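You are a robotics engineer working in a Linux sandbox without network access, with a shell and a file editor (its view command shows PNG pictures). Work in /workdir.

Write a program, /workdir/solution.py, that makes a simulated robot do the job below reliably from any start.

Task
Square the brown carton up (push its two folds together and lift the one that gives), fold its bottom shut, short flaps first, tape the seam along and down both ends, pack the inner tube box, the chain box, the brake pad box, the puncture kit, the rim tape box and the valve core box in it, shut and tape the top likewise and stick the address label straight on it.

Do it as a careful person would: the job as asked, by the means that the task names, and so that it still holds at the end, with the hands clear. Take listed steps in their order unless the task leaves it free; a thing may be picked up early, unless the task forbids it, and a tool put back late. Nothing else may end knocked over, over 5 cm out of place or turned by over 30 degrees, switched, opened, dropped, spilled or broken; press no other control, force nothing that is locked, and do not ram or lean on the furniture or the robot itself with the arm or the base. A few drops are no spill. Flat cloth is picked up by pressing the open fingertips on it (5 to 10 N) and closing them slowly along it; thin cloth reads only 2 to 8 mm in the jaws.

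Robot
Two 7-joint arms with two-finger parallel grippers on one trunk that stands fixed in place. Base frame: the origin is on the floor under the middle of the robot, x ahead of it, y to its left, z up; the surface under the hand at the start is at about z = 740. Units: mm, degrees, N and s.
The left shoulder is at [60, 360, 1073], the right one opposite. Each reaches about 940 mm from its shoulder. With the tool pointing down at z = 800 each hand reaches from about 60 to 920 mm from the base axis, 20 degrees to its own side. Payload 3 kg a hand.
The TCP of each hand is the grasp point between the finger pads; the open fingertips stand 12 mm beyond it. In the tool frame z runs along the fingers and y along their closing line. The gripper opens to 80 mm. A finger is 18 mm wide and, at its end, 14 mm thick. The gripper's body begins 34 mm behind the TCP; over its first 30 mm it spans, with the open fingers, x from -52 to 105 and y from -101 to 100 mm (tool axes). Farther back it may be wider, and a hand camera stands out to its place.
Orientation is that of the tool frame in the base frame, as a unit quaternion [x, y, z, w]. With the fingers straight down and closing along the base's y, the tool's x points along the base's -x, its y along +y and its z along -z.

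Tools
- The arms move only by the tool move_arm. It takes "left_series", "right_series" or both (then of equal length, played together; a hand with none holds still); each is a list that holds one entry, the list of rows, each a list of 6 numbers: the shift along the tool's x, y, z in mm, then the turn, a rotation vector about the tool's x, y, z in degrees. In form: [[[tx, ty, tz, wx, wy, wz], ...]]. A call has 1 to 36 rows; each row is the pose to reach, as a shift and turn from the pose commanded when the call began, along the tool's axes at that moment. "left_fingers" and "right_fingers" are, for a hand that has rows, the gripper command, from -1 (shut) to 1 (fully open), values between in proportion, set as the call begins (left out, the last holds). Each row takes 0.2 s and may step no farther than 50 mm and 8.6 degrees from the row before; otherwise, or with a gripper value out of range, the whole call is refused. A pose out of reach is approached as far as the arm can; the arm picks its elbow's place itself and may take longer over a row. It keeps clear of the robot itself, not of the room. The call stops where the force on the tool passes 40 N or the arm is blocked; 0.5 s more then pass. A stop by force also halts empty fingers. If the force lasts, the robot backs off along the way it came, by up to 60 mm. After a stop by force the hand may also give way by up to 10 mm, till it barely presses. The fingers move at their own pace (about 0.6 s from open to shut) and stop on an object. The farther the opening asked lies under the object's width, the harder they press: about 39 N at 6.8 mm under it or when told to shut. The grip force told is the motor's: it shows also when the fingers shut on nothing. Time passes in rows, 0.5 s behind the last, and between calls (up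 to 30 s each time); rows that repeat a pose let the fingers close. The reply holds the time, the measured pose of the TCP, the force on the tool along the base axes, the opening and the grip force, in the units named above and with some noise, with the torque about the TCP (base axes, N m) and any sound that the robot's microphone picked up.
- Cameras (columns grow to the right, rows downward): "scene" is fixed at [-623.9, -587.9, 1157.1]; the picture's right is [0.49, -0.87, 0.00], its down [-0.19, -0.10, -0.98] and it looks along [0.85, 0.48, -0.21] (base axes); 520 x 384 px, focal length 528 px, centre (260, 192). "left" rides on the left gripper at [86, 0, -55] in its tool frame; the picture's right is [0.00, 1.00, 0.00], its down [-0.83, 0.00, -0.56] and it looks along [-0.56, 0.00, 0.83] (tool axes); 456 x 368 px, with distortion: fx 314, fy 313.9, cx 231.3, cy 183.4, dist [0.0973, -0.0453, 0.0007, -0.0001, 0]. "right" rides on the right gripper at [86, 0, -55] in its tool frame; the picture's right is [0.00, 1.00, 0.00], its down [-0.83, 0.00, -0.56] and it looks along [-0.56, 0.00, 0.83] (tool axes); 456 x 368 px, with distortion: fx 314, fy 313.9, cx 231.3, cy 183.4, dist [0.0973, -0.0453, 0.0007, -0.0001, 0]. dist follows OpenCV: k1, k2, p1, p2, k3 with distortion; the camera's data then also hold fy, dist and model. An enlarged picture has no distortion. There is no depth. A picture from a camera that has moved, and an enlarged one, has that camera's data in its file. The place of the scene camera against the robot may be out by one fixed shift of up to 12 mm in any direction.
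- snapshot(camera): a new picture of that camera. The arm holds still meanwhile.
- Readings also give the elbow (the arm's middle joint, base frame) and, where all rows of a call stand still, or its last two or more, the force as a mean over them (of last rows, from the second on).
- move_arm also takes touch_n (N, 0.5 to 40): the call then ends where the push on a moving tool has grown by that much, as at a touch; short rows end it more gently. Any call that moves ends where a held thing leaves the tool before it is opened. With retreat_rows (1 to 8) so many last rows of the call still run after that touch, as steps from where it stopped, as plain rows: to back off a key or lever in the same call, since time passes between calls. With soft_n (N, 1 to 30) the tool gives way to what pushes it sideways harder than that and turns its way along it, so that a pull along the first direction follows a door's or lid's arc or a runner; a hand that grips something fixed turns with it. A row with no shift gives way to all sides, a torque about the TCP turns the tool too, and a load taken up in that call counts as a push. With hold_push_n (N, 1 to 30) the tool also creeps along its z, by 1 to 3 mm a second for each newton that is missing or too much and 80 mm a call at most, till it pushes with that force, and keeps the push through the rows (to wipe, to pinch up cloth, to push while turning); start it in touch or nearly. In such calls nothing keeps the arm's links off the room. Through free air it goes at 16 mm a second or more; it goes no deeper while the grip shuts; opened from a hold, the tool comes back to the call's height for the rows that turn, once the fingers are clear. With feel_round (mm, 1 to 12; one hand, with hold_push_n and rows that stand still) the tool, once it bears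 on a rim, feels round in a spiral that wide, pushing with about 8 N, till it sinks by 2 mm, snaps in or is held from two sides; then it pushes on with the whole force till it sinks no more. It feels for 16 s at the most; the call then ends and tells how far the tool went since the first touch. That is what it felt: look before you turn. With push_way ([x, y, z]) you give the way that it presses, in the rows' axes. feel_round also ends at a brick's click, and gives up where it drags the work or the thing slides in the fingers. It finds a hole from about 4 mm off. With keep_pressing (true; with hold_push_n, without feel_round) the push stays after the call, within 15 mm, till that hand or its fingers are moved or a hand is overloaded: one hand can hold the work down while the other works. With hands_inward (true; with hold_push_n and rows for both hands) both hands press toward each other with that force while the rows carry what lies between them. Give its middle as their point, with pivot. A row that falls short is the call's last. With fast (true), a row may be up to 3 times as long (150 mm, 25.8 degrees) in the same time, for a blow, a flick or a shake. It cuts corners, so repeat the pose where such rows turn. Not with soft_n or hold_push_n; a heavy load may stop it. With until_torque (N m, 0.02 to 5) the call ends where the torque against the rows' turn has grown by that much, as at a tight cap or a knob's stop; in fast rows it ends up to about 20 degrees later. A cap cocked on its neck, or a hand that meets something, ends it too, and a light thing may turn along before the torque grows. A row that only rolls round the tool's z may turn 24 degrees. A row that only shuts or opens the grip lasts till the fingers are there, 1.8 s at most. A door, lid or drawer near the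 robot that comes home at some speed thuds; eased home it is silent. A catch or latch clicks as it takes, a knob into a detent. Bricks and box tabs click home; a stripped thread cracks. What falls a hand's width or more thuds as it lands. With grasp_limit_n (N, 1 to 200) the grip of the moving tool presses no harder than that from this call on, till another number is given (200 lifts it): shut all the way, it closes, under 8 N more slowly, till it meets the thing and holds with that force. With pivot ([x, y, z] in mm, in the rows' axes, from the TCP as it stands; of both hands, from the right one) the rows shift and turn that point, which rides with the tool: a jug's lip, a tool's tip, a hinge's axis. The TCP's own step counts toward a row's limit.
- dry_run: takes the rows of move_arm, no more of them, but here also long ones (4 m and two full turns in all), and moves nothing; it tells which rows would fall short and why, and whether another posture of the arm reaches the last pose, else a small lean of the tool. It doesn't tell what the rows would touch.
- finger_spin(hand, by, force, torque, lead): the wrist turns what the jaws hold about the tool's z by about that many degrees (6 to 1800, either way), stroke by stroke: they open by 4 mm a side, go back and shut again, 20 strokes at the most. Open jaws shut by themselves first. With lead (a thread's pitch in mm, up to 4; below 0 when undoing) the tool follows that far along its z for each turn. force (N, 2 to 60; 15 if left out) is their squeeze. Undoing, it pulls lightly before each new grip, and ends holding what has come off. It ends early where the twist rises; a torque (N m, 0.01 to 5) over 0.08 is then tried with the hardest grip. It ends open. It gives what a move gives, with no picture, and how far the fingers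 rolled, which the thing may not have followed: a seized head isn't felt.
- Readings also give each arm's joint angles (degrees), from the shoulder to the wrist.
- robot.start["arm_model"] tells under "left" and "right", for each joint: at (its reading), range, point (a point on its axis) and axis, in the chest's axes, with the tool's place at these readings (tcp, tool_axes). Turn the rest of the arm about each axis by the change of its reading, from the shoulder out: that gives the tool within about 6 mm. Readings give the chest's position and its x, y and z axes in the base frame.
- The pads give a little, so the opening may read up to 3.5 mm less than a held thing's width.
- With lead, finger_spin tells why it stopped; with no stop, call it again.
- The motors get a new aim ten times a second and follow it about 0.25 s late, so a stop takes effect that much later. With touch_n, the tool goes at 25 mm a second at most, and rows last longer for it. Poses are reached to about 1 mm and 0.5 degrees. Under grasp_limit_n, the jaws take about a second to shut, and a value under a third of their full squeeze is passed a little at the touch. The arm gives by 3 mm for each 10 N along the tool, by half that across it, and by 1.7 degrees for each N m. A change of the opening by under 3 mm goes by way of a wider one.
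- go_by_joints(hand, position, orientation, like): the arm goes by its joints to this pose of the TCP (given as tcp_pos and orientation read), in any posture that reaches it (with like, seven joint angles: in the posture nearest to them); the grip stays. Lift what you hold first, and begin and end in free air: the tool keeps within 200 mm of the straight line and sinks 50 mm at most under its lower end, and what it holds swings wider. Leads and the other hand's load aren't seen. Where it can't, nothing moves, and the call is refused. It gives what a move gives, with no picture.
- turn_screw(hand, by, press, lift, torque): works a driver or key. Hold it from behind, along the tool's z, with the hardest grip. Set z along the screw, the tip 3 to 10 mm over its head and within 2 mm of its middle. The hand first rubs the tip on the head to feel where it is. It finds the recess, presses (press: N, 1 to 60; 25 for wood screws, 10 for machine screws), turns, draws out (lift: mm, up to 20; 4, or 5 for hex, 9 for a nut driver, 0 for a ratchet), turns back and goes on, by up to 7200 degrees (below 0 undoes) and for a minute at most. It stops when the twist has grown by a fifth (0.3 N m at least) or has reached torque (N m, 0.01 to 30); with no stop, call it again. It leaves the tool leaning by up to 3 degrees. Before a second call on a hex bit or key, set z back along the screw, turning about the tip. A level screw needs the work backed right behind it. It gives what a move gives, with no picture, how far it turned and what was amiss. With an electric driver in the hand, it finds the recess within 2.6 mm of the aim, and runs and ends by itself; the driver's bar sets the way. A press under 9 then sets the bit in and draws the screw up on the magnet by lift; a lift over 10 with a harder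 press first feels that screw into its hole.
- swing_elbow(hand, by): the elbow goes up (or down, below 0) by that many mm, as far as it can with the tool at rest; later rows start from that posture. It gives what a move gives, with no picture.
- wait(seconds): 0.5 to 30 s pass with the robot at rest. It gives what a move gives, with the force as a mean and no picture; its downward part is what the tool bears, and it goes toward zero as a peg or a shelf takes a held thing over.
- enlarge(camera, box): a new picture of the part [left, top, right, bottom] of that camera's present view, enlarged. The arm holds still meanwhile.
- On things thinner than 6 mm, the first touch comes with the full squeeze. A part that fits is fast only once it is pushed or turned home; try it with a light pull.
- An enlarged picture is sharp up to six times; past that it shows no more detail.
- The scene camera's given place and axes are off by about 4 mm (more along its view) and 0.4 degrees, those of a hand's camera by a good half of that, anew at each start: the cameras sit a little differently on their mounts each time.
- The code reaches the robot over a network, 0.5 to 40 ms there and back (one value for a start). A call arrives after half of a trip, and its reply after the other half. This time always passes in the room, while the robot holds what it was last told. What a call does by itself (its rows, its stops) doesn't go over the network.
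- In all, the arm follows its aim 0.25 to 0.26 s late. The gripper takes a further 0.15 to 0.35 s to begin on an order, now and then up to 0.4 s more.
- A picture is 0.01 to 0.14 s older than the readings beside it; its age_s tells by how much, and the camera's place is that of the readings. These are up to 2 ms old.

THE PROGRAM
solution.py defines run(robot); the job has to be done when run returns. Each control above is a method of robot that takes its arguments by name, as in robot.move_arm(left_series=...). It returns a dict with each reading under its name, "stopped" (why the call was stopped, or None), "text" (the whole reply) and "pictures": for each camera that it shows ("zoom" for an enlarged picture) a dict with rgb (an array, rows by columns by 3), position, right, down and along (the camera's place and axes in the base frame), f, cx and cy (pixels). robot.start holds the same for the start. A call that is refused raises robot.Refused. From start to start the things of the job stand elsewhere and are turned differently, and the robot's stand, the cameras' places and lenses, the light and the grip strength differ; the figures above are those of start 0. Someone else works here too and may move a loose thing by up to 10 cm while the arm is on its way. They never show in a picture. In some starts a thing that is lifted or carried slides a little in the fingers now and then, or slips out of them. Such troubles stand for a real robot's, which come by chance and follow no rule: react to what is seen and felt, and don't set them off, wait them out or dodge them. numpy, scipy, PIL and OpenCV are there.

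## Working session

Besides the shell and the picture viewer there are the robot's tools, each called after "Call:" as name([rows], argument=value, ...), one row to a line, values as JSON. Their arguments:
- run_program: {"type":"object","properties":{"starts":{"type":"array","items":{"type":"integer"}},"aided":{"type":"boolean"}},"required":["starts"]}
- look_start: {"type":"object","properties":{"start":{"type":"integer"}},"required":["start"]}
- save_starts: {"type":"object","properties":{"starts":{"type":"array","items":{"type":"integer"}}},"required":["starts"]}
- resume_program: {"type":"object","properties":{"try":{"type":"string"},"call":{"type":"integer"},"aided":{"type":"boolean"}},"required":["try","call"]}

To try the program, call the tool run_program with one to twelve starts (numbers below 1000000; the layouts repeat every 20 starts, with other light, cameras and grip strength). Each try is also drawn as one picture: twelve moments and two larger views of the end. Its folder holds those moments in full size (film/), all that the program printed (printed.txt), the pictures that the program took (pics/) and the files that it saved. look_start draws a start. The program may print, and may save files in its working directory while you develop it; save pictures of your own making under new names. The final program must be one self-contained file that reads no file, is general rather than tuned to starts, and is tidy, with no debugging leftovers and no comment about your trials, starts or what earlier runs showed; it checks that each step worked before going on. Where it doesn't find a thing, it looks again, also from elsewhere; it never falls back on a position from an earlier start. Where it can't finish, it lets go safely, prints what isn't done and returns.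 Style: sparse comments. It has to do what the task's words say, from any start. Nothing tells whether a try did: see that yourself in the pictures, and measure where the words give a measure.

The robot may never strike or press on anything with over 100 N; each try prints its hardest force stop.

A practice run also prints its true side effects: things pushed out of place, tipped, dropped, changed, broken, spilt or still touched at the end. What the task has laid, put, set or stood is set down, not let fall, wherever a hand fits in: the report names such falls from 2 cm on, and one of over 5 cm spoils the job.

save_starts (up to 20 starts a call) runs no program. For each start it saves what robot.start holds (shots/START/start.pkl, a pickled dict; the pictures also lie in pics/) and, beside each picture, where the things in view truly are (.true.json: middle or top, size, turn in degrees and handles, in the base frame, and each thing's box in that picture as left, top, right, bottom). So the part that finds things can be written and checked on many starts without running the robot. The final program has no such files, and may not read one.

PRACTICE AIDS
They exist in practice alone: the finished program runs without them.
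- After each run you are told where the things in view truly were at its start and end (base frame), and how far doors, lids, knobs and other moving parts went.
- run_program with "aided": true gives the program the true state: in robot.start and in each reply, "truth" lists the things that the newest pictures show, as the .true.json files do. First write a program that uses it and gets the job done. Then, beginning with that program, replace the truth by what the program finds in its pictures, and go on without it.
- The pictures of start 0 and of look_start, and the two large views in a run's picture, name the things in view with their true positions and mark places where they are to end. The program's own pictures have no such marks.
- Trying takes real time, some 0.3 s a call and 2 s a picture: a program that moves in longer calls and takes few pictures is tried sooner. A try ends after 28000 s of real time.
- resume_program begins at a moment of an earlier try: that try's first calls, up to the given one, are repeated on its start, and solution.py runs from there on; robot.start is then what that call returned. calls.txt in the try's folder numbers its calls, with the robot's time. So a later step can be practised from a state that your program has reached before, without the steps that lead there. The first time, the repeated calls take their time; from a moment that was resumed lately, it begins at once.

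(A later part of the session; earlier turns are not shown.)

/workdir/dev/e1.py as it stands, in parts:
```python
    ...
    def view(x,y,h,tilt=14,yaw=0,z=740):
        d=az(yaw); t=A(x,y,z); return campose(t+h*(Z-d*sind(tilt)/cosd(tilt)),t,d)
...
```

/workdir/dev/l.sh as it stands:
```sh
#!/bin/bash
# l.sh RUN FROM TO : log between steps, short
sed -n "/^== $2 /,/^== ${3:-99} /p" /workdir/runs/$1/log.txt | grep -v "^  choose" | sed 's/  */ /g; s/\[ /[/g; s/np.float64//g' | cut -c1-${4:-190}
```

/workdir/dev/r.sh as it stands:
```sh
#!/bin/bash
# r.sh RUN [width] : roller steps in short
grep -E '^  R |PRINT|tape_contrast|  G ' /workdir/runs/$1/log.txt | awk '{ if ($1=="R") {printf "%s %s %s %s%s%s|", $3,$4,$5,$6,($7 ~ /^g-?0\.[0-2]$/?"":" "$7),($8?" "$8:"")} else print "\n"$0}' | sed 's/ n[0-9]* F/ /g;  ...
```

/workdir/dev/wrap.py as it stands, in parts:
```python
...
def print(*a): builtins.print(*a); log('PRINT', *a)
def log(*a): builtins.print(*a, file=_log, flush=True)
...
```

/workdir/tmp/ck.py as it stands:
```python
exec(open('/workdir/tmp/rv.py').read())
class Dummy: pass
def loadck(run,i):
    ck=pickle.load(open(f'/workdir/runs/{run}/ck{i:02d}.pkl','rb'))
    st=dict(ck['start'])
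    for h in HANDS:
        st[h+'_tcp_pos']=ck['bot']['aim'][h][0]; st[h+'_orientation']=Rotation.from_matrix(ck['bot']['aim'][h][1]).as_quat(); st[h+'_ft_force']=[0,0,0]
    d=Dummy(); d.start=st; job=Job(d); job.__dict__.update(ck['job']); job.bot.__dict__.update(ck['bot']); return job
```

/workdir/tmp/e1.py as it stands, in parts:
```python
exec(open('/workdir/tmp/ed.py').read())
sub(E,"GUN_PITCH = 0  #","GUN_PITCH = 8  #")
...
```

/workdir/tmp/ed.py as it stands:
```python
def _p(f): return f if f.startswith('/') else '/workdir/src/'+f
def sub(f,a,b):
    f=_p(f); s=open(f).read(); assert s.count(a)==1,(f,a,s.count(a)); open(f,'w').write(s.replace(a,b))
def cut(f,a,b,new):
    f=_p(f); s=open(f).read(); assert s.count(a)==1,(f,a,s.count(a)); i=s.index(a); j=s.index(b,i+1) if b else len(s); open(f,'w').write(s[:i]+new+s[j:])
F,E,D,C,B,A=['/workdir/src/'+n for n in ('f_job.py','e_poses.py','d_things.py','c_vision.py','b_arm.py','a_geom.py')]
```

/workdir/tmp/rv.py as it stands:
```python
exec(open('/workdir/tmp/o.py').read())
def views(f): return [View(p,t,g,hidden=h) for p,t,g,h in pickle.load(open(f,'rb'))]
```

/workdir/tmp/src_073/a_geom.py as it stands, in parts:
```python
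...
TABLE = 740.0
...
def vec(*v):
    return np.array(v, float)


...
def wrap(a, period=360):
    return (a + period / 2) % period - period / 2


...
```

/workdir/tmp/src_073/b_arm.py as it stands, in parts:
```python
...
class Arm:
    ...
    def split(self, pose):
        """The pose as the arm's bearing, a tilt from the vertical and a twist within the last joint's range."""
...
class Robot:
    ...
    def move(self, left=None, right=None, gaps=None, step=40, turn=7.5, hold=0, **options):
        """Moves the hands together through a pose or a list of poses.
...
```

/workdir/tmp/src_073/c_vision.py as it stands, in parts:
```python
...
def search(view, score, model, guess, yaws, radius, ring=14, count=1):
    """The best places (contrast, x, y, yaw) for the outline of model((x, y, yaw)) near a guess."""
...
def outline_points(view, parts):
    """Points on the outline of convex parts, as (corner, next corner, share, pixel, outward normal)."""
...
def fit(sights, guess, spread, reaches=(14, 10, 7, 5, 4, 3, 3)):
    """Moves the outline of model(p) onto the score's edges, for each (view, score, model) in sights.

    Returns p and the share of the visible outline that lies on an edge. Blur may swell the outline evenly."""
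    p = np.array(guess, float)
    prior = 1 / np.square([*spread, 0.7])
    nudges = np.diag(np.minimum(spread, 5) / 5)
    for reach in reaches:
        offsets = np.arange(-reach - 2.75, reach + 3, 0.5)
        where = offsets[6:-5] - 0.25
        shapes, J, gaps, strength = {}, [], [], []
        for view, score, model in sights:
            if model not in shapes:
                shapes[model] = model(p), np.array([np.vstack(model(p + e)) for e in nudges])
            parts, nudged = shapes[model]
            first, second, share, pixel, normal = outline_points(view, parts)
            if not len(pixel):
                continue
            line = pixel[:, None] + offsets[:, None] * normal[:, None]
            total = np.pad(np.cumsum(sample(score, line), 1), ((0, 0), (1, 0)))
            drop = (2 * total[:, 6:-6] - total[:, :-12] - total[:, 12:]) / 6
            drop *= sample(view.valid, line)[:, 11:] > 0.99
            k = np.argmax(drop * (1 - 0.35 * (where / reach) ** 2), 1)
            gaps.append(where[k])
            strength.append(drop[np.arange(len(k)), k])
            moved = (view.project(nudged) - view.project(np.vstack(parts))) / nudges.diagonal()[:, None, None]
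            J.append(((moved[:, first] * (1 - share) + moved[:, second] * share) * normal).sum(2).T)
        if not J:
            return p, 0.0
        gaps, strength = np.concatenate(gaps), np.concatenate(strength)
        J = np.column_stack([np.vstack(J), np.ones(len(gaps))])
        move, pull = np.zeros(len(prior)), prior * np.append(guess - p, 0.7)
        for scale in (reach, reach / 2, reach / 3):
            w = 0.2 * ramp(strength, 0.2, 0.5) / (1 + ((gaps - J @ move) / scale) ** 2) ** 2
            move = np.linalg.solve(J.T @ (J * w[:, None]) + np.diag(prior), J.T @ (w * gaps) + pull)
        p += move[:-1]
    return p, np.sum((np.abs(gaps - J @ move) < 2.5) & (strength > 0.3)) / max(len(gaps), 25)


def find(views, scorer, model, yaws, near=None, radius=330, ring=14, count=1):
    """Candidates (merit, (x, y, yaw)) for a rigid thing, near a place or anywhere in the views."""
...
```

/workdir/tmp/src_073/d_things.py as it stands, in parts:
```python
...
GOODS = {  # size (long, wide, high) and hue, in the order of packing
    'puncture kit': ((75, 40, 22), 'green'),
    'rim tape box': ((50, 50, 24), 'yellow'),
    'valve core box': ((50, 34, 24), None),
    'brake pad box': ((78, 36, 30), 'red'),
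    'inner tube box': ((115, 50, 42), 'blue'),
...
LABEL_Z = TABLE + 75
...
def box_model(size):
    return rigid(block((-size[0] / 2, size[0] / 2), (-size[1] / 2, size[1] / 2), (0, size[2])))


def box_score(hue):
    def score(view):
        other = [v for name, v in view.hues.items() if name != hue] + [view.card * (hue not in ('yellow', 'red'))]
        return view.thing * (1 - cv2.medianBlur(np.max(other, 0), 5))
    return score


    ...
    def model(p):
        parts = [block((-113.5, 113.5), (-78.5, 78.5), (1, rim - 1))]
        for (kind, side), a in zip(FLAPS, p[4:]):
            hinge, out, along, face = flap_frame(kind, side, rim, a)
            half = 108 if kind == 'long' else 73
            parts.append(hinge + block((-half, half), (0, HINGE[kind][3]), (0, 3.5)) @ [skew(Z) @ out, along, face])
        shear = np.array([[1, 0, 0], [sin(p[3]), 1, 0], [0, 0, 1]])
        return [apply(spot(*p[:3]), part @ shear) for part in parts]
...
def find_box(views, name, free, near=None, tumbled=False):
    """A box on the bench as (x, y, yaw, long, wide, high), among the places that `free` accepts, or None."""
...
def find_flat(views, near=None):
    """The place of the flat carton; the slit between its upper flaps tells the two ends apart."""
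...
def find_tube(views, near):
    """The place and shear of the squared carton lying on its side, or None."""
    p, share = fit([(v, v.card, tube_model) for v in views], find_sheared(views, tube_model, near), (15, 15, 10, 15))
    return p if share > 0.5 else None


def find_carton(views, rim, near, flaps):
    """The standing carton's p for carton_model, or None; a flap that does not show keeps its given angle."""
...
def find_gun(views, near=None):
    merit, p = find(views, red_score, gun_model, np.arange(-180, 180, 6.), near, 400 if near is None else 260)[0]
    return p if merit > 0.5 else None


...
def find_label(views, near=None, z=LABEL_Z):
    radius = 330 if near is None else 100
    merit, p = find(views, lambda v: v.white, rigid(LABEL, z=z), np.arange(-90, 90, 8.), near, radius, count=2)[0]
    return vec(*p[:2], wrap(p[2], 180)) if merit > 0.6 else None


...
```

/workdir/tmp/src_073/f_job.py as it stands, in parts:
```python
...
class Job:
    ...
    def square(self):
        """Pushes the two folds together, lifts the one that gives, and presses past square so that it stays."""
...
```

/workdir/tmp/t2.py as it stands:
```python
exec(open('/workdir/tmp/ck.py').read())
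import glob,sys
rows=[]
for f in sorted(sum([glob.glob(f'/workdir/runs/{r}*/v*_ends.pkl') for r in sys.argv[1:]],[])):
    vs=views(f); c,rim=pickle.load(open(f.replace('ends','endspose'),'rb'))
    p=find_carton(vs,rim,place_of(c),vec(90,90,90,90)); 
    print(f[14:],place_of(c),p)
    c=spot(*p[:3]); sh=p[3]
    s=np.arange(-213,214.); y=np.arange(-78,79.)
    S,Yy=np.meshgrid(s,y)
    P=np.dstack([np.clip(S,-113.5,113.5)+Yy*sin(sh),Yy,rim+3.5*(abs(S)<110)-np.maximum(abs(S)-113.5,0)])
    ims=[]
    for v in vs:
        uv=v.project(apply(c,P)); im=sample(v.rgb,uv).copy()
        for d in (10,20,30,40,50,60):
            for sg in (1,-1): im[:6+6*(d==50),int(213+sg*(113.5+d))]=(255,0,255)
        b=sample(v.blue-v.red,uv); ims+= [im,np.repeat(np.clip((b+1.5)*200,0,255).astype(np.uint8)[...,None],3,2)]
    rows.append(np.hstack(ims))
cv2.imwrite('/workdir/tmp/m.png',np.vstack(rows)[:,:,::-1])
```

```bash
cd /workdir; for s in 46 50 55; do echo $s; grep -E "find_box|^== (9|1[0-4]) " runs/073_start$s/log.txt | sed -n '7,99p' | sed 's/  */ /g' | cut -c1-110; done; dev/l.sh 073_start41 15 17 200 | grep -E "find_carton|PRINT"
```

```text
46
== 9 pack the puncture kit (call 212, 380s)
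 216 find_box puncture kit [562.3 337.9 41.1 75. 40. 22. ] err [-3.7 -1.1] 0.1 0.1s
 218 find_box puncture kit [562.2 337.4 41. 75. 40. 22. ] err [-3.8 -1.6] 0.0 0.1s
== 10 pack the rim tape box (call 226, 409s)
 229 find_box rim tape box None 0.2s
 231 find_box rim tape box [756.4 307.7 123.3 50. 50. 24. ] err [ 0.4 -1.3] -0.7 0.1s
 233 find_box rim tape box None 0.1s
 235 find_box rim tape box [756.8 307.5 34.1 50. 50. 24. ] err [ 0.8 -1.5] 0.1 0.1s
== 11 pack the valve core box (call 243, 440s)
 246 find_box valve core box [704.8 172.4 114.8 50. 34. 24. ] err [-0.2 -1.6] -0.2 0.1s
 248 find_box valve core box [705.2 172.5 114.7 50. 34. 24. ] err [ 0.2 -1.5] -0.3 0.2s
== 12 pack the brake pad box (call 256, 462s)
 259 find_box brake pad box None 0.1s
 261 find_box brake pad box [664.1 65.9 112.5 78. 36. 30. ] err [-4.9 -0.1] -0.5 0.2s
 264 find_box brake pad box None 0.2s
 266 find_box brake pad box [666.7 67.1 112.4 78. 36. 30. ] err [-2.3 1.1] -0.6 0.1s
== 13 pack the inner tube box (call 274, 494s)
 277 find_box inner tube box None 0.1s
 279 find_box inner tube box [481.8 223.2 153. 115. 50. 42. ] err [-3.2 -0.8] 0.0 0.1s
 281 find_box inner tube box None 0.2s
 283 find_box inner tube box [481.5 223.5 153.2 115. 50. 42. ] err [-3.5 -0.5] 0.2 0.2s
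== 14 pack the chain box (call 291, 523s)
 294 find_box chain box [432.8 351. 154. 95. 55. 28. ] err [ 1.8 -1. ] -0.0 0.2s
 296 find_box chain box [432.4 351.5 154. 95. 55. 28. ] err [ 1.4 -0.5] 0.0 0.1s
50
== 9 pack the puncture kit (call 209, 376s)
 213 find_box puncture kit None 0.2s
 215 find_box puncture kit [739.7 305.9 57. 75. 40. 22. ] err [-3.3 -0.1] -0.0 0.1s
 217 find_box puncture kit None 0.2s
 219 find_box puncture kit [740.2 305.6 56.8 75. 40. 22. ] err [-2.8 -0.4] -0.2 0.1s
== 10 pack the rim tape box (call 227, 411s)
 230 find_box rim tape box [690.5 187.4 113.4 50. 50. 24. ] err [-0.5 -2.6] 0.4 0.2s
 232 find_box rim tape box [690.8 187.4 23.4 50. 50. 24. ] err [-0.2 -2.6] 0.4 0.1s
== 11 pack the valve core box (call 240, 434s)
 243 find_box valve core box [561.7 425.8 50.6 50. 34. 24. ] err [-0.3 -2.2] -0.4 0.1s
 245 find_box valve core box [562. 426. 50.5 50. 34. 24. ] err [-0. -2.] -0.5 0.1s
== 12 pack the brake pad box (call 253, 458s)
 256 find_box brake pad box [618.1 280.7 59.2 78. 36. 30. ] err [0.1 0.7] 0.2 0.1s
 258 find_box brake pad box [618.1 280.9 59.3 78. 36. 30. ] err [0.1 0.9] 0.3 0.1s
== 13 pack the inner tube box (call 266, 483s)
 269 find_box inner tube box [453.7 285.3 22.5 115. 50. 42. ] err [-0.3 -1.7] 0.5 0.1s
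 271 find_box inner tube box [453.8 285.3 22.5 115. 50. 42. ] err [-0.2 -1.7] 0.5 0.1s
== 14 pack the chain box (call 279, 505s)
 282 find_box chain box [465.7 398. 115.6 95. 55. 28. ] err [ 1.7 -7. ] -0.4 0.2s
 284 find_box chain box [465.5 398.5 115.8 95. 55. 28. ] err [ 1.5 -6.5] -0.2 0.1s
55
== 9 pack the puncture kit (call 209, 382s)
 213 find_box puncture kit [673. 0.9 143.9 75. 40. 22. ] err [-5. 1.9] -0.1 0.1s
 215 find_box puncture kit [673.6 0.7 144. 75. 40. 22. ] err [-4.4 1.7] 0.0 0.2s
== 10 pack the rim tape box (call 224, 416s)
 227 find_box rim tape box [674.1 113. 140.8 50. 50. 24. ] err [1.1 3. ] -0.2 0.1s
 229 find_box rim tape box [674.3 112.9 50.6 50. 50. 24. ] err [1.3 2.9] -0.4 0.1s
== 11 pack the valve core box (call 237, 439s)
 240 find_box valve core box [615.1 314.8 108.3 50. 34. 24. ] err [-1.9 1.8] 0.3 0.1s
 242 find_box valve core box [615.5 314.5 108.3 50. 34. 24. ] err [-1.5 1.5] 0.3 0.1s
== 12 pack the brake pad box (call 250, 464s)
 253 find_box brake pad box [693.3 260.4 95.8 78. 36. 30. ] err [ 0.3 -4.6] -0.2 0.2s
 255 find_box brake pad box None 0.1s
 257 find_box brake pad box [693.7 262.6 95.6 78. 36. 30. ] err [ 0.7 -2.4] -0.4 0.1s
== 13 pack the inner tube box (call 265, 490s)
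 268 find_box inner tube box [504.7 230.1 19.1 115. 50. 42. ] err [5.7 1.1] 0.1 0.2s
 270 find_box inner tube box [501.3 229.5 18.5 115. 50. 42. ] err [2.3 0.5] -0.5 0.1s
== 14 pack the chain box (call 278, 513s)
 281 find_box chain box [472.8 377.7 0.5 95. 55. 28. ] err [ 3.8 -0.3] -0.5 0.1s
 283 find_box chain box [472.6 377.8 0.6 95. 55. 28. ] err [ 3.6 -0.2] -0.4 0.2s
 293 find_carton [489.4 -126.9 88.9 -0.7 -61.6 -65.6 -57.7 -62.6] err [-1.6 -0.1] 0.9 | C[566.0, -130.0, 792.0] y-92.0 t90 btf=-60.3 ftf=-60.7 ltf=-66.5 lw=88.9 rtf=-61.3 rw=88.9 0.9s
 300 find_carton [489.9 -131.1 86.9 -3.2 68.6 46.3 -58.3 -56.9] err [6.2 0.2] -1.1 | C[567.0, -129.0, 792.0] y-92.0 t90 btf=-60.3 ftf=-60.7 ltf=68.5 lw=88.8 rtf=70.4 rw=88.8 1.0s
PRINT fold the short top flaps: the short flaps do not stay down
 305 find_carton [489.4 -130.8 87. -3.1 67.3 46.2 -58.2 -57.3] err [5.9 0.6] -1.0 | C[567.0, -129.0, 792.0] y-92.0 t90 btf=-60.3 ftf=-60.7 ltf=68.5 lw=88.8 rtf=70.4 rw=88.8 1.1s
 312 find_carton [489.3 -134.6 87.9 -1. 68.4 69. -58.1 -57.8] err [8.5 0.7] -0.1 | C[567.0, -129.0, 792.0] y-92.0 t90 btf=-60.3 ftf=-60.7 ltf=72.5 lw=88.8 rtf=75.4 rw=88.8 0.9s
```

```bash
cd /workdir; for s in 46 52 50; do dev/r.sh 073_start$s 2000 | grep -v "^  " | head -2 | sed 's/.*|-90,/-90,/' ; done
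```

```text
-90,11 -0.3,5.4 ~|-95,10 0.2,5.8|-100,10 0.6,5.1 ~|-105,10 0.4,4.5|-110,10 -0.3,7.1 g0.3|-115,10 1.1,3.6 g0.3|-120,9 -3.0,4.4|-125,7 -0.5,0.6|-126,2 -2.5,0.5 ~|-136,-2 -0.2,0.2|-136,-22 0.2,-0.1|-127,-22 -3.1,1.2 ~|-125,-22 -4.1,1.4|-124,-22 -4.9,2.3|-124,-30 -2.6,0.3|-122,-38 -3.8,0.8 g0.4 ~|-121,-46 -3.3,0.3 g0.8|-121,-54 -2.9,1.1 g0.8|-122,-62 -2.1,-0.2 g0.8|-122,-62 t48 -1.0,-0.8 g0.8|-119,-62 t44 -5.1,4.8 g0.9|-120,-62 t40 -7.9,10.0 g0.6|-123,-62 t36 -7.1,10.9 g1.2|-125,-62 t32 -6.1,10.7 g2.1|-131,-62 t28 -4.3,8.9 g2.1|-137,-62 t24 -4.1,11.1 g2.1|-143,-62 t20 -2.9,12.1 g1.7|-168,-62 t20 0.2,-0.4 g1.7|-165,83 t20 0.2,-0.3 g1.7 SNAP|
-90,16 0.8,4.6 ~|-95,14 1.2,5.4 g0.5|-100,15 0.1,5.4 g0.6 ~|-105,15 0.7,5.6 g0.6|-110,15 0.4,4.3 g0.6|-115,14 -0.3,5.9 g0.6|-120,14 -1.6,2.0|-123,10 -1.8,0.6|-124,5 -2.7,0.3 ~|-134,2 -0.8,0.9|-134,-18 0.3,-0.3|-125,-18 -3.6,1.1 g0.6 ~|-124,-26 -2.8,0.2 g0.7|-124,-34 -2.9,0.5 g0.3 ~|-123,-42 -3.9,1.3 g0.4 SNAP~|-122,-50 -4.3,1.0 g0.7|-122,-58 -3.2,0.1 g0.7 ~|-122,-58 t48 -2.1,-0.6 g0.8|-122,-58 t44 -2.1,0.5 g0.8|-123,-58 t40 -5.9,5.5 g0.8|-124,-58 t36 -5.8,8.1 g1.8|-129,-58 t32 -5.0,8.7 g1.8|-135,-58 t28 -3.1,5.2 g1.8|-140,-58 t24 -2.7,6.3 g1.8|-146,-58 t20 -2.2,7.8 g1.8|-171,-58 t20 -0.0,0.4 g1.7|-165,83 t20 -0.1,0.4 g1.6 SNAP|
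-90,13 -0.4,3.5 ~|-95,10 0.8,6.6|-100,12 -0.3,5.0|-105,11 -2.4,3.6|-108,7 -3.1,5.3|-113,5 -1.4,0.6|-113,-1 -0.5,0.4|-123,-2 -0.5,0.4|-123,-22 -0.3,0.5|-114,-22 -4.0,1.4 ~|-113,-22 -5.2,1.7|-113,-30 -4.7,1.7|-113,-38 -2.3,0.0|-111,-46 -4.4,1.0 ~|-110,-54 -4.3,0.8|-109,-62 -4.8,1.6 g0.5|-109,-62 t48 -2.1,-1.1 g0.3|-107,-62 t44 -5.2,4.2 g1.0|-109,-62 t40 -8.1,9.1 g1.1|-111,-62 t36 -7.0,8.7 g0.8|-113,-62 t32 -6.7,11.8 g1.5|-138,-62 t32 0.0,-0.1 g1.5|-165,83 t20 0.0,0.1 g1.4 SNAP|
-90,13 -1.0,6.2 ~|-95,13 0.1,5.6|-100,13 0.5,4.6 ~|-105,13 -0.6,7.1|-110,13 0.4,4.9|-115,12 -0.5,7.2|-120,13 -0.1,-0.0|-123,8 -4.0,3.9|-126,4 0.2,-0.6|-136,1 0.4,-0.5|-136,-19 -0.1,0.1|-127,-19 -0.3,-0.3|-124,-19 -4.4,1.6 ~|-123,-19 -4.1,1.3|-122,-19 -5.1,1.4|-122,-27 -4.0,1.0|-121,-35 -5.0,1.6 ~|-120,-43 -4.7,1.2 g0.4 SNAP~|-120,-51 -3.9,0.9 g0.4|-119,-59 -4.3,1.2 ~|-119,-59 t48 -1.1,-0.8 g0.3|-116,-59 t44 -7.2,7.2 g0.6|-117,-59 t40 -7.0,8.2 g1.0|-119,-59 t36 -8.8,14.5 g2.3|-144,-59 t36 0.3,0.1 g2.3|-165,83 t20 0.2,1.0 g2.2 SNAP|
-90,11 0.3,4.7 ~|-95,10 0.7,6.8|-100,12 0.4,4.3 ~|-105,11 -0.1,6.5|-110,11 -0.0,6.5|-115,11 -2.9,5.7|-120,9 -2.0,3.1|-123,5 -2.5,5.9|-128,3 0.5,-0.5|-138,-2 -0.5,0.5|-138,-22 0.1,-0.1|-129,-22 -2.6,1.0 ~|-127,-22 -3.5,1.1|-125,-22 -5.4,2.1|-125,-30 -5.5,2.3|-125,-38 -3.9,0.1 ~|-124,-46 -5.7,1.4|-124,-54 -5.0,0.7|-124,-62 -5.9,1.3|-124,-62 t48 -3.7,-0.6|-124,-62 t44 -3.4,-1.3|-122,-62 t40 -7.3,6.2|-124,-62 t36 -8.3,9.8|-127,-62 t32 -9.1,14.9|-152,-62 t32 0.2,-0.4|-165,83 t20 -0.0,-0.4 SNAP|
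-90,12 0.6,6.0 ~|-95,12 0.5,7.8|-100,14 0.8,4.1 ~|-105,13 -0.2,5.7|-110,13 -0.0,5.3|-115,12 -1.1,6.4|-120,12 -0.4,0.4|-123,7 -2.1,5.0|-127,5 -1.4,0.5|-137,-0 0.4,-0.4|-137,-20 -0.0,-0.2|-128,-20 -2.9,1.0|-126,-20 -4.2,1.3 ~|-125,-20 -5.2,2.0|-125,-28 -5.2,1.0|-125,-36 -6.3,1.8 ~|-125,-44 -5.6,2.3|-125,-52 -4.5,0.8 SNAP~|-125,-60 -6.5,2.1 ~|-125,-60 t48 -3.6,-0.3|-124,-60 t44 -4.2,-0.2|-124,-60 t40 -7.4,6.6 SNAP|-149,-60 t40 -0.3,0.6|-165,83 t20 0.1,0.2|
```

```bash
cd /workdir; python3 tmp/t2.py 073_start46 073_start5[023] | cut -c1-140; python3 -c "
import cv2; im=cv2.imread('/workdir/tmp/m.png'); print(im.shape)"
```

```text
073_start46/v173_ends.pkl [538.3  68.6  18. ] [539.8  68.6  18.6   3.8  90.   90.   88.3  85.6]
073_start46/v430_ends.pkl [515.6  91.2  17.8] [517.4  90.   17.7   2.5  89.9  90.   87.1  86.2]
073_start50/v168_ends.pkl [494.3 107.2  23.8] [495.9 113.4  25.2   2.1  90.1  90.2  94.   86.5]
073_start50/v413_ends.pkl [515.6 107.2  17.8] [516.2 107.2  18.3  -0.8  89.1  89.3  86.7  91.7]
073_start52/v166_ends.pkl [538.3 -88.8  24.9] [550.4 -83.8  27.2   1.9  90.   90.   87.2  87.4]
073_start52/v416_ends.pkl [469.   68.6  17.4] [469.   64.7  17.8  -0.5  90.   90.   84.9  86.1]
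073_start53/v162_ends.pkl [494.6 103.5  24.4] [493.8 104.7  24.5   2.3  91.2  90.2  94.6  86.7]
073_start53/v479_ends.pkl [491.1 177.8  17.5] [490.1 178.6  17.3   0.7  89.8  90.2  85.8  86.1]
(1256, 1708, 3)
```

View /workdir/tmp/m.png

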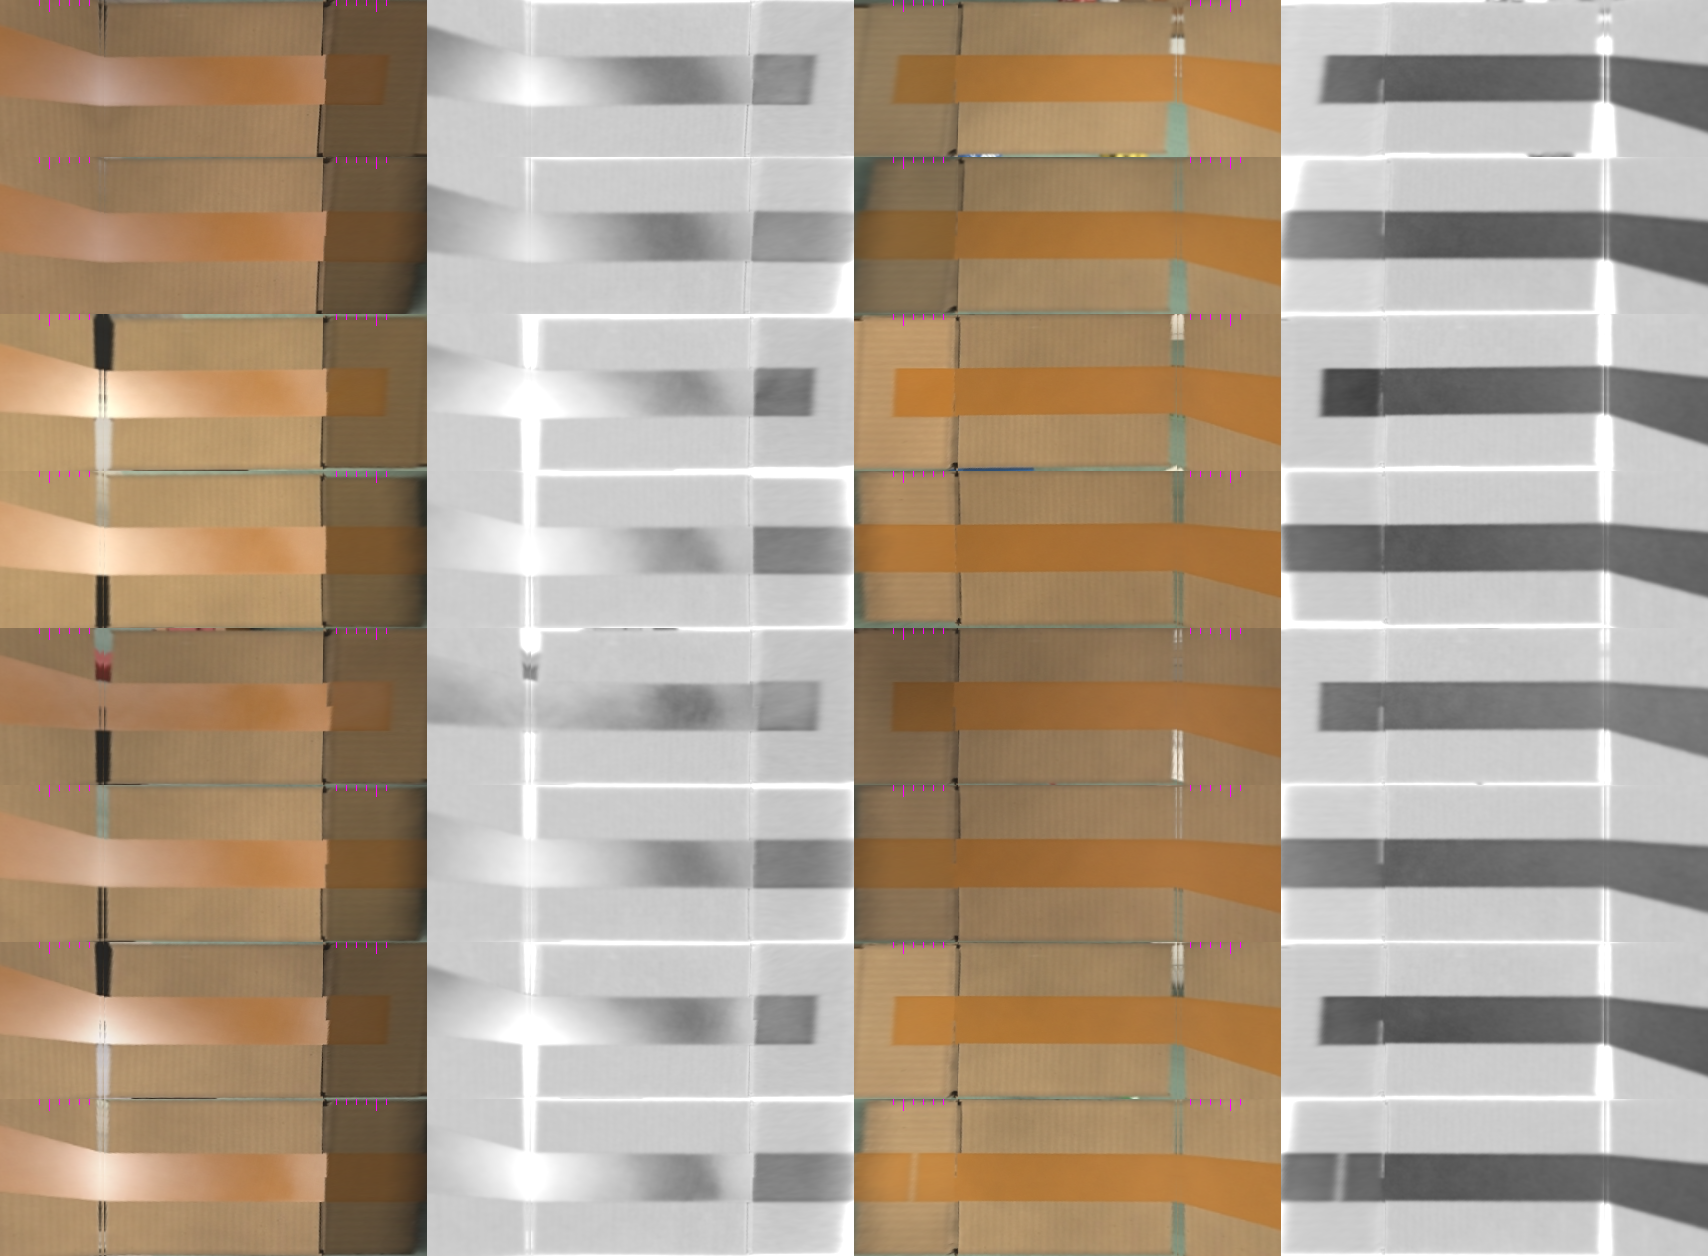

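```bash
cd /workdir; for d in runs/073_start* runs/067_start*; do echo -n "$(basename $d): "; grep -E '^  R .*SNAP|^== (6|19) ' $d/log.txt | awk '{ if ($1=="R") printf "%s %s %s; ", $3,$4,$6; else printf " |%s| ", $2}'; echo; done
```

```text
073_start41:  |6| -121,-61 t40 F-5.5,3.8;  |19| -120,-47 t56 F-5.3,1.4; -118,-55 t40 F-8.2,8.8; 
073_start43:  |6| -122,-62 t40 F-5.6,4.5;  |19| -125,-51 t56 F-6.1,1.9; -124,-59 t40 F-7.8,7.3; 
073_start46:  |6| -165,83 t20 F0.2,-0.3;  |19| -123,-42 t56 F-3.9,1.3; -165,83 t20 F-0.1,0.4; 
073_start50:  |6| -165,83 t20 F-0.0,-0.4;  |19| -125,-52 t56 F-4.5,0.8; -124,-60 t40 F-7.4,6.6; 
073_start52:  |6| -165,83 t20 F0.0,0.1;  |19| -120,-43 t56 F-4.7,1.2; -165,83 t20 F0.2,1.0; 
073_start53:  |6| -165,83 t20 F-0.1,0.2;  |19| -119,-50 t56 F-4.2,1.4; -165,83 t20 F0.0,0.6; 
073_start54:  |6| -165,83 t20 F0.2,-0.8;  |19| -125,-47 t56 F-6.2,2.5; -165,83 t20 F0.3,-0.2; 
073_start55:  |6| -121,-60 t40 F-6.6,6.4;  |19| -125,-50 t56 F-5.7,1.9; -123,-58 t40 F-9.5,11.2; 
067_start21:  |6| -165,83 t20 F-0.1,-0.3;  |19| -120,-52 t56 F-4.7,1.0; -165,83 t20 F-0.1,0.0; 
067_start24:  |6| -122,-61 t40 F-6.6,5.8; 
067_start25: 
067_start26:  |6| -125,-59 t40 F-6.0,4.2;  |19| 119,-34 t0 F3.5,0.4; -126,-47 t56 F-4.4,0.7; -124,-55 t40 F-8.1,7.5; 
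067_start28:  |6| 
067_start32: 
067_start33:  |6| -120,-60 t40 F-7.9,8.1;  |19| -121,-51 t56 F-5.1,2.2; -121,-59 t40 F-7.1,5.9; 
067_start34: 
```

```bash
cd /workdir; cat > tmp/a6.py <<'E'
exec(open('/workdir/tmp/ck.py').read())
np.set_printoptions(precision=2,suppress=True)
ims=[]
for f,name,near in [('073_start46/v229','rim tape box',(756,308)),('073_start46/v264','brake pad box',(666,67)),('073_start46/v277','inner tube box',(482,223)),('073_start50/v213','puncture kit',(740,306))]:
    vs=views(f'runs/{f}_box.pkl'); v=vs[0]; size,hue=GOODS[name]
    r=find(vs, box_score(hue), box_model(size), np.arange(0, 180, 12.), near, 240, 9, 3)
    print(name,r[:2])
    im=v.rgb.copy()
    for q in outline_points(v,box_model(size)(r[0][1]))[3]: cv2.circle(im,(int(q[0]),int(q[1])),1,(255,0,255),-1)
    ims.append(np.vstack([im,np.dstack([(box_score(hue)(v)*v.valid*255).astype(np.uint8)]*3)]))
cv2.imwrite('tmp/m.png',cv2.resize(np.hstack(ims)[:,:,::-1],None,fx=.8,fy=.8))
E
python3 tmp/a6.py
```

```text
rim tape box [(np.float64(0.49137931034482757), array([757.93, 308.  ,  34.12])), (np.float64(0.00801044361931937), array([763.79, 398.37,  -0.05]))]
brake pad box [(np.float64(0.5130434782608696), array([668.34,  64.83, 111.74])), (np.float64(0.5042735042735043), array([667.79,  64.99, 112.06]))]
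inner tube box [(np.float64(0.5393258426966292), array([482.86, 223.19, 153.36])), (np.float64(0.29518072289156627), array([499.59, 214.81, 153.61]))]
puncture kit [(np.float64(0.4909090909090909), array([740.43, 305.99,  56.64])), (np.float64(0.37550723866412516), array([743.63, 313.08,  57.3 ]))]
```

View /workdir/tmp/m.png

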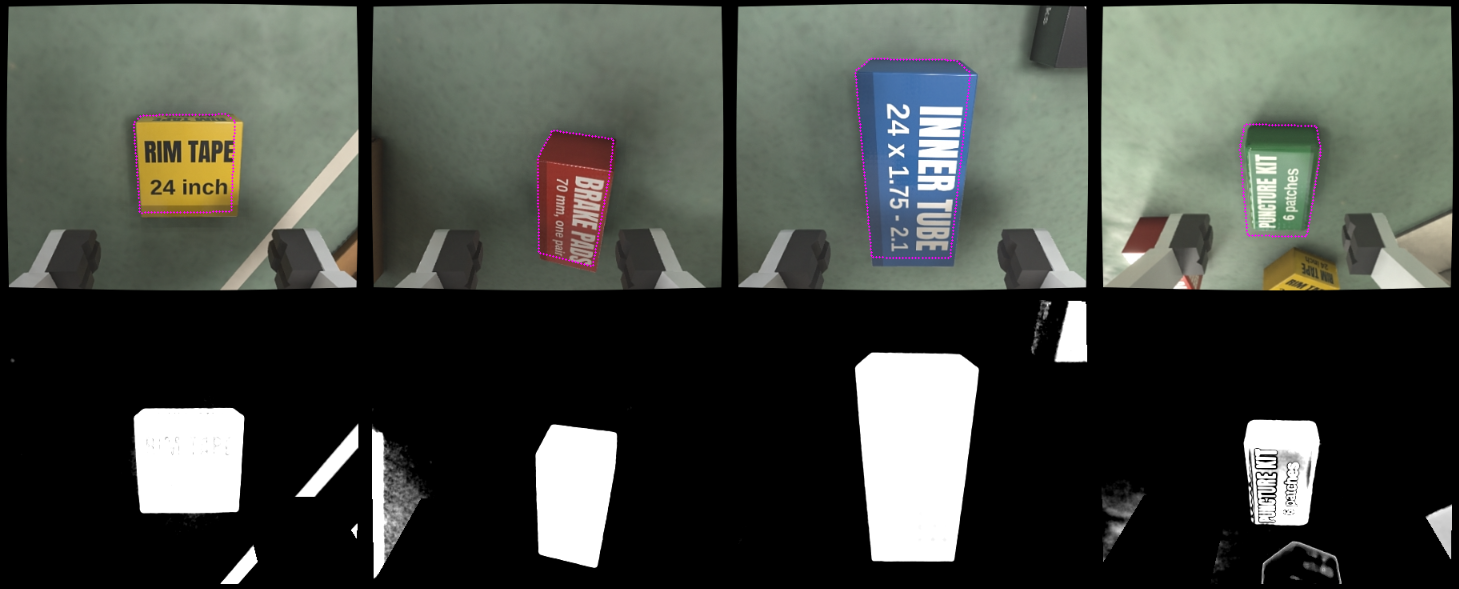

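```bash
cd /workdir; cat > tmp/a7.py <<'E'
exec(open('/workdir/tmp/ck.py').read())
import glob,re
np.set_printoptions(precision=1,suppress=True)
res=[]
for d in sorted(glob.glob('runs/073_start*')):
    L=open(d+'/log.txt').read()
    ms=list(re.finditer(r'  (\d+) find_box ([a-z ]+?) (None|\[([^\]]*)\] err \[([^\]]*)\])',L))[6:]
    for i,m in enumerate(ms):
        f='%s/v%03d_box.pkl'%(d,int(m[1]))
        g=[k for k in ms[i:] if k[4] and k[2]==m[2]]
        if not g: continue
        p0=np.array(g[0][4].split(),float); true=p0[:2]-np.array(g[0][5].split(),float)
        try: vs=views(f)
        except: continue
        p=find_box(vs,m[2],lambda q:True,true)
        res.append((m[3]!='None',p is not None,np.linalg.norm(np.array(m[5].split(),float)) if m[4] else np.nan,np.nan if p is None else np.linalg.norm(p[:2]-true)))
        if p is None or res[-1][3]>6.5: print(f,m[2],m[3][:40],p,true)
r=np.array(res,float); print(len(r),np.nansum(r[:,:2],0),np.nanmean(r[:,2:],0))
E
python3 - <<'E'
exec(open('/workdir/tmp/ed.py').read())
sub(C,"""Returns p and the share of the visible outline that lies on an edge. Blur may swell the outline evenly.\"\"\"
    p = np.array(guess, float)
    prior = 1 / np.square([*spread, 0.7])
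""","""Returns p and the share of the visible outline that lies on an edge.
    The outline may swell evenly, by blur and, from close by, by an error in the camera's place.\"\"\"
    p, swell = np.array(guess, float), 0
    distance = min(np.linalg.norm(view.eye - model(p)[0].mean(0)) for view, _, model in sights)
    prior = 1 / np.square([*spread, max(0.7, (300 / distance) ** 2 / 2)])
""")
sub(C,"offsets = np.arange(-reach - 2.75, reach + 3, 0.5)\n        where = offsets[6:-5] - 0.25","offsets = np.arange(-reach - 2.75, reach + 3, 0.5)\n        where = offsets[6:-5] - 0.25")
sub(C,"line = pixel[:, None] + offsets[:, None] * normal[:, None]","line = pixel[:, None] + (offsets[:, None] + swell) * normal[:, None]")
sub(C,"np.append(guess - p, 0.7)","np.append(guess - p, 0.7 - swell)")
sub(C,"        p += move[:-1]\n","        p, swell = p + move[:-1], swell + move[-1]\n")
E
python3 tmp/a7.py; ls dev tmp/*.py | head -80
```

```text
runs/073_start46/v259_box.pkl brake pad box None [712.2  41.5 112.1  78.   36.   30. ] [669.  66.]
runs/073_start50/v282_box.pkl chain box [465.7 398.  115.6  95.   55.   28. ] er [465.5 398.3 115.9  95.   55.   28. ] [464. 405.]
runs/073_start54/v255_box.pkl brake pad box [621.4  47.8  66.8  78.   36.   30. ] er [621.4  47.8  66.8  78.   36.   30. ] [620.  37.]
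106 [ 97. 106.] [2.7 3. ]
tmp/a1.py
tmp/a2.py
tmp/a3.py
tmp/a4.py
tmp/a5.py
tmp/a6.py
tmp/a7.py
tmp/c1.py
tmp/ck.py
tmp/col.py
tmp/e1.py
tmp/e2.py
tmp/e3.py
tmp/e4.py
tmp/e5.py
tmp/e6.py
tmp/e7.py
tmp/ed.py
tmp/g1.py
tmp/g2.py
tmp/h.py
tmp/k1.py
tmp/k2.py
tmp/k3.py
tmp/k4.py
tmp/lay.py
tmp/lays.py
tmp/lf.py
tmp/mont.py
tmp/o.py
tmp/pk.py
tmp/pk2.py
tmp/pl.py
tmp/pl2.py
tmp/plot.py
tmp/rv.py
tmp/t1.py
tmp/t2.py
tmp/t3.py
tmp/t4.py
tmp/t5.py
tmp/t6.py

dev:
b.py
base.py
e1.py
h.py
kin.py
l.sh
mk.sh
mock.py
mock_more.py
r.sh
s.sh
sq.py
t.py
vis.py
wrap.py
x1.py
x2.py
x3.py
```

```bash
cd /workdir; cat > tmp/a8.py <<'E'
exec(open('/workdir/tmp/ck.py').read())
import glob,re,sys
np.set_printoptions(precision=1,suppress=True)
for kind in ('flat','tube','gun','label','carton'):
  res=[]
  for d in sorted(glob.glob('runs/073_start*')):
    L=open(d+'/log.txt').read(); 
    t7=int(re.search(r'== 8 .*call (\d+)',L)[1])-1
    for m in re.finditer(r'  (\d+) find_%s +\[([^\]]*)\]'%kind,L):
        n=int(m[1]); p0=np.array(m[2].split(),float)
        try: vs=views('%s/v%03d_%s.pkl'%(d,n,kind))
        except: continue
        near=p0[:3]+(4,-3,1)
        if kind=='flat': p=find_flat(vs,near[:2] if len(vs)<4 else None)
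        if kind=='tube': p=find_tube(vs,near)
        if kind=='gun': p=find_gun(vs,near)
        if kind=='label': p=find_label(vs,near,LABEL_Z if len(vs)==1 else TABLE+104.5)
        if kind=='carton':
            if n%3: continue
            p=find_carton(vs,101 if n>=t7 else 177,near,np.round(p0[4:]/10)*10)
        e=np.full(2,np.nan) if p is None else vec(np.linalg.norm(p[:2]-p0[:2]),abs(wrap(p[2]-p0[2],180)))
        res.append(e)
        if not (e<(3,1.5)).all(): print(d,n,kind,p0,p)
  print(kind,len(res),np.nanmean(res,0))
E
python3 tmp/a8.py
```

```text
flat 23 [0.3 0. ]
runs/073_start54 40 tube [ 474.7 -137.     2.    -9.2] [ 476.6 -133.9    2.1   -9.5]
tube 8 [0.8 0.2]
gun 40 [0.1 0. ]
label 17 [0.1 0.1]
runs/073_start41 300 carton [ 489.9 -131.1   86.9   -3.2   68.6   46.3  -58.3  -56.9] [ 489.7 -134.8   88.1   -0.7   68.2   49.2  -57.8  -57.6]
carton 35 [0.4 0.1]
```

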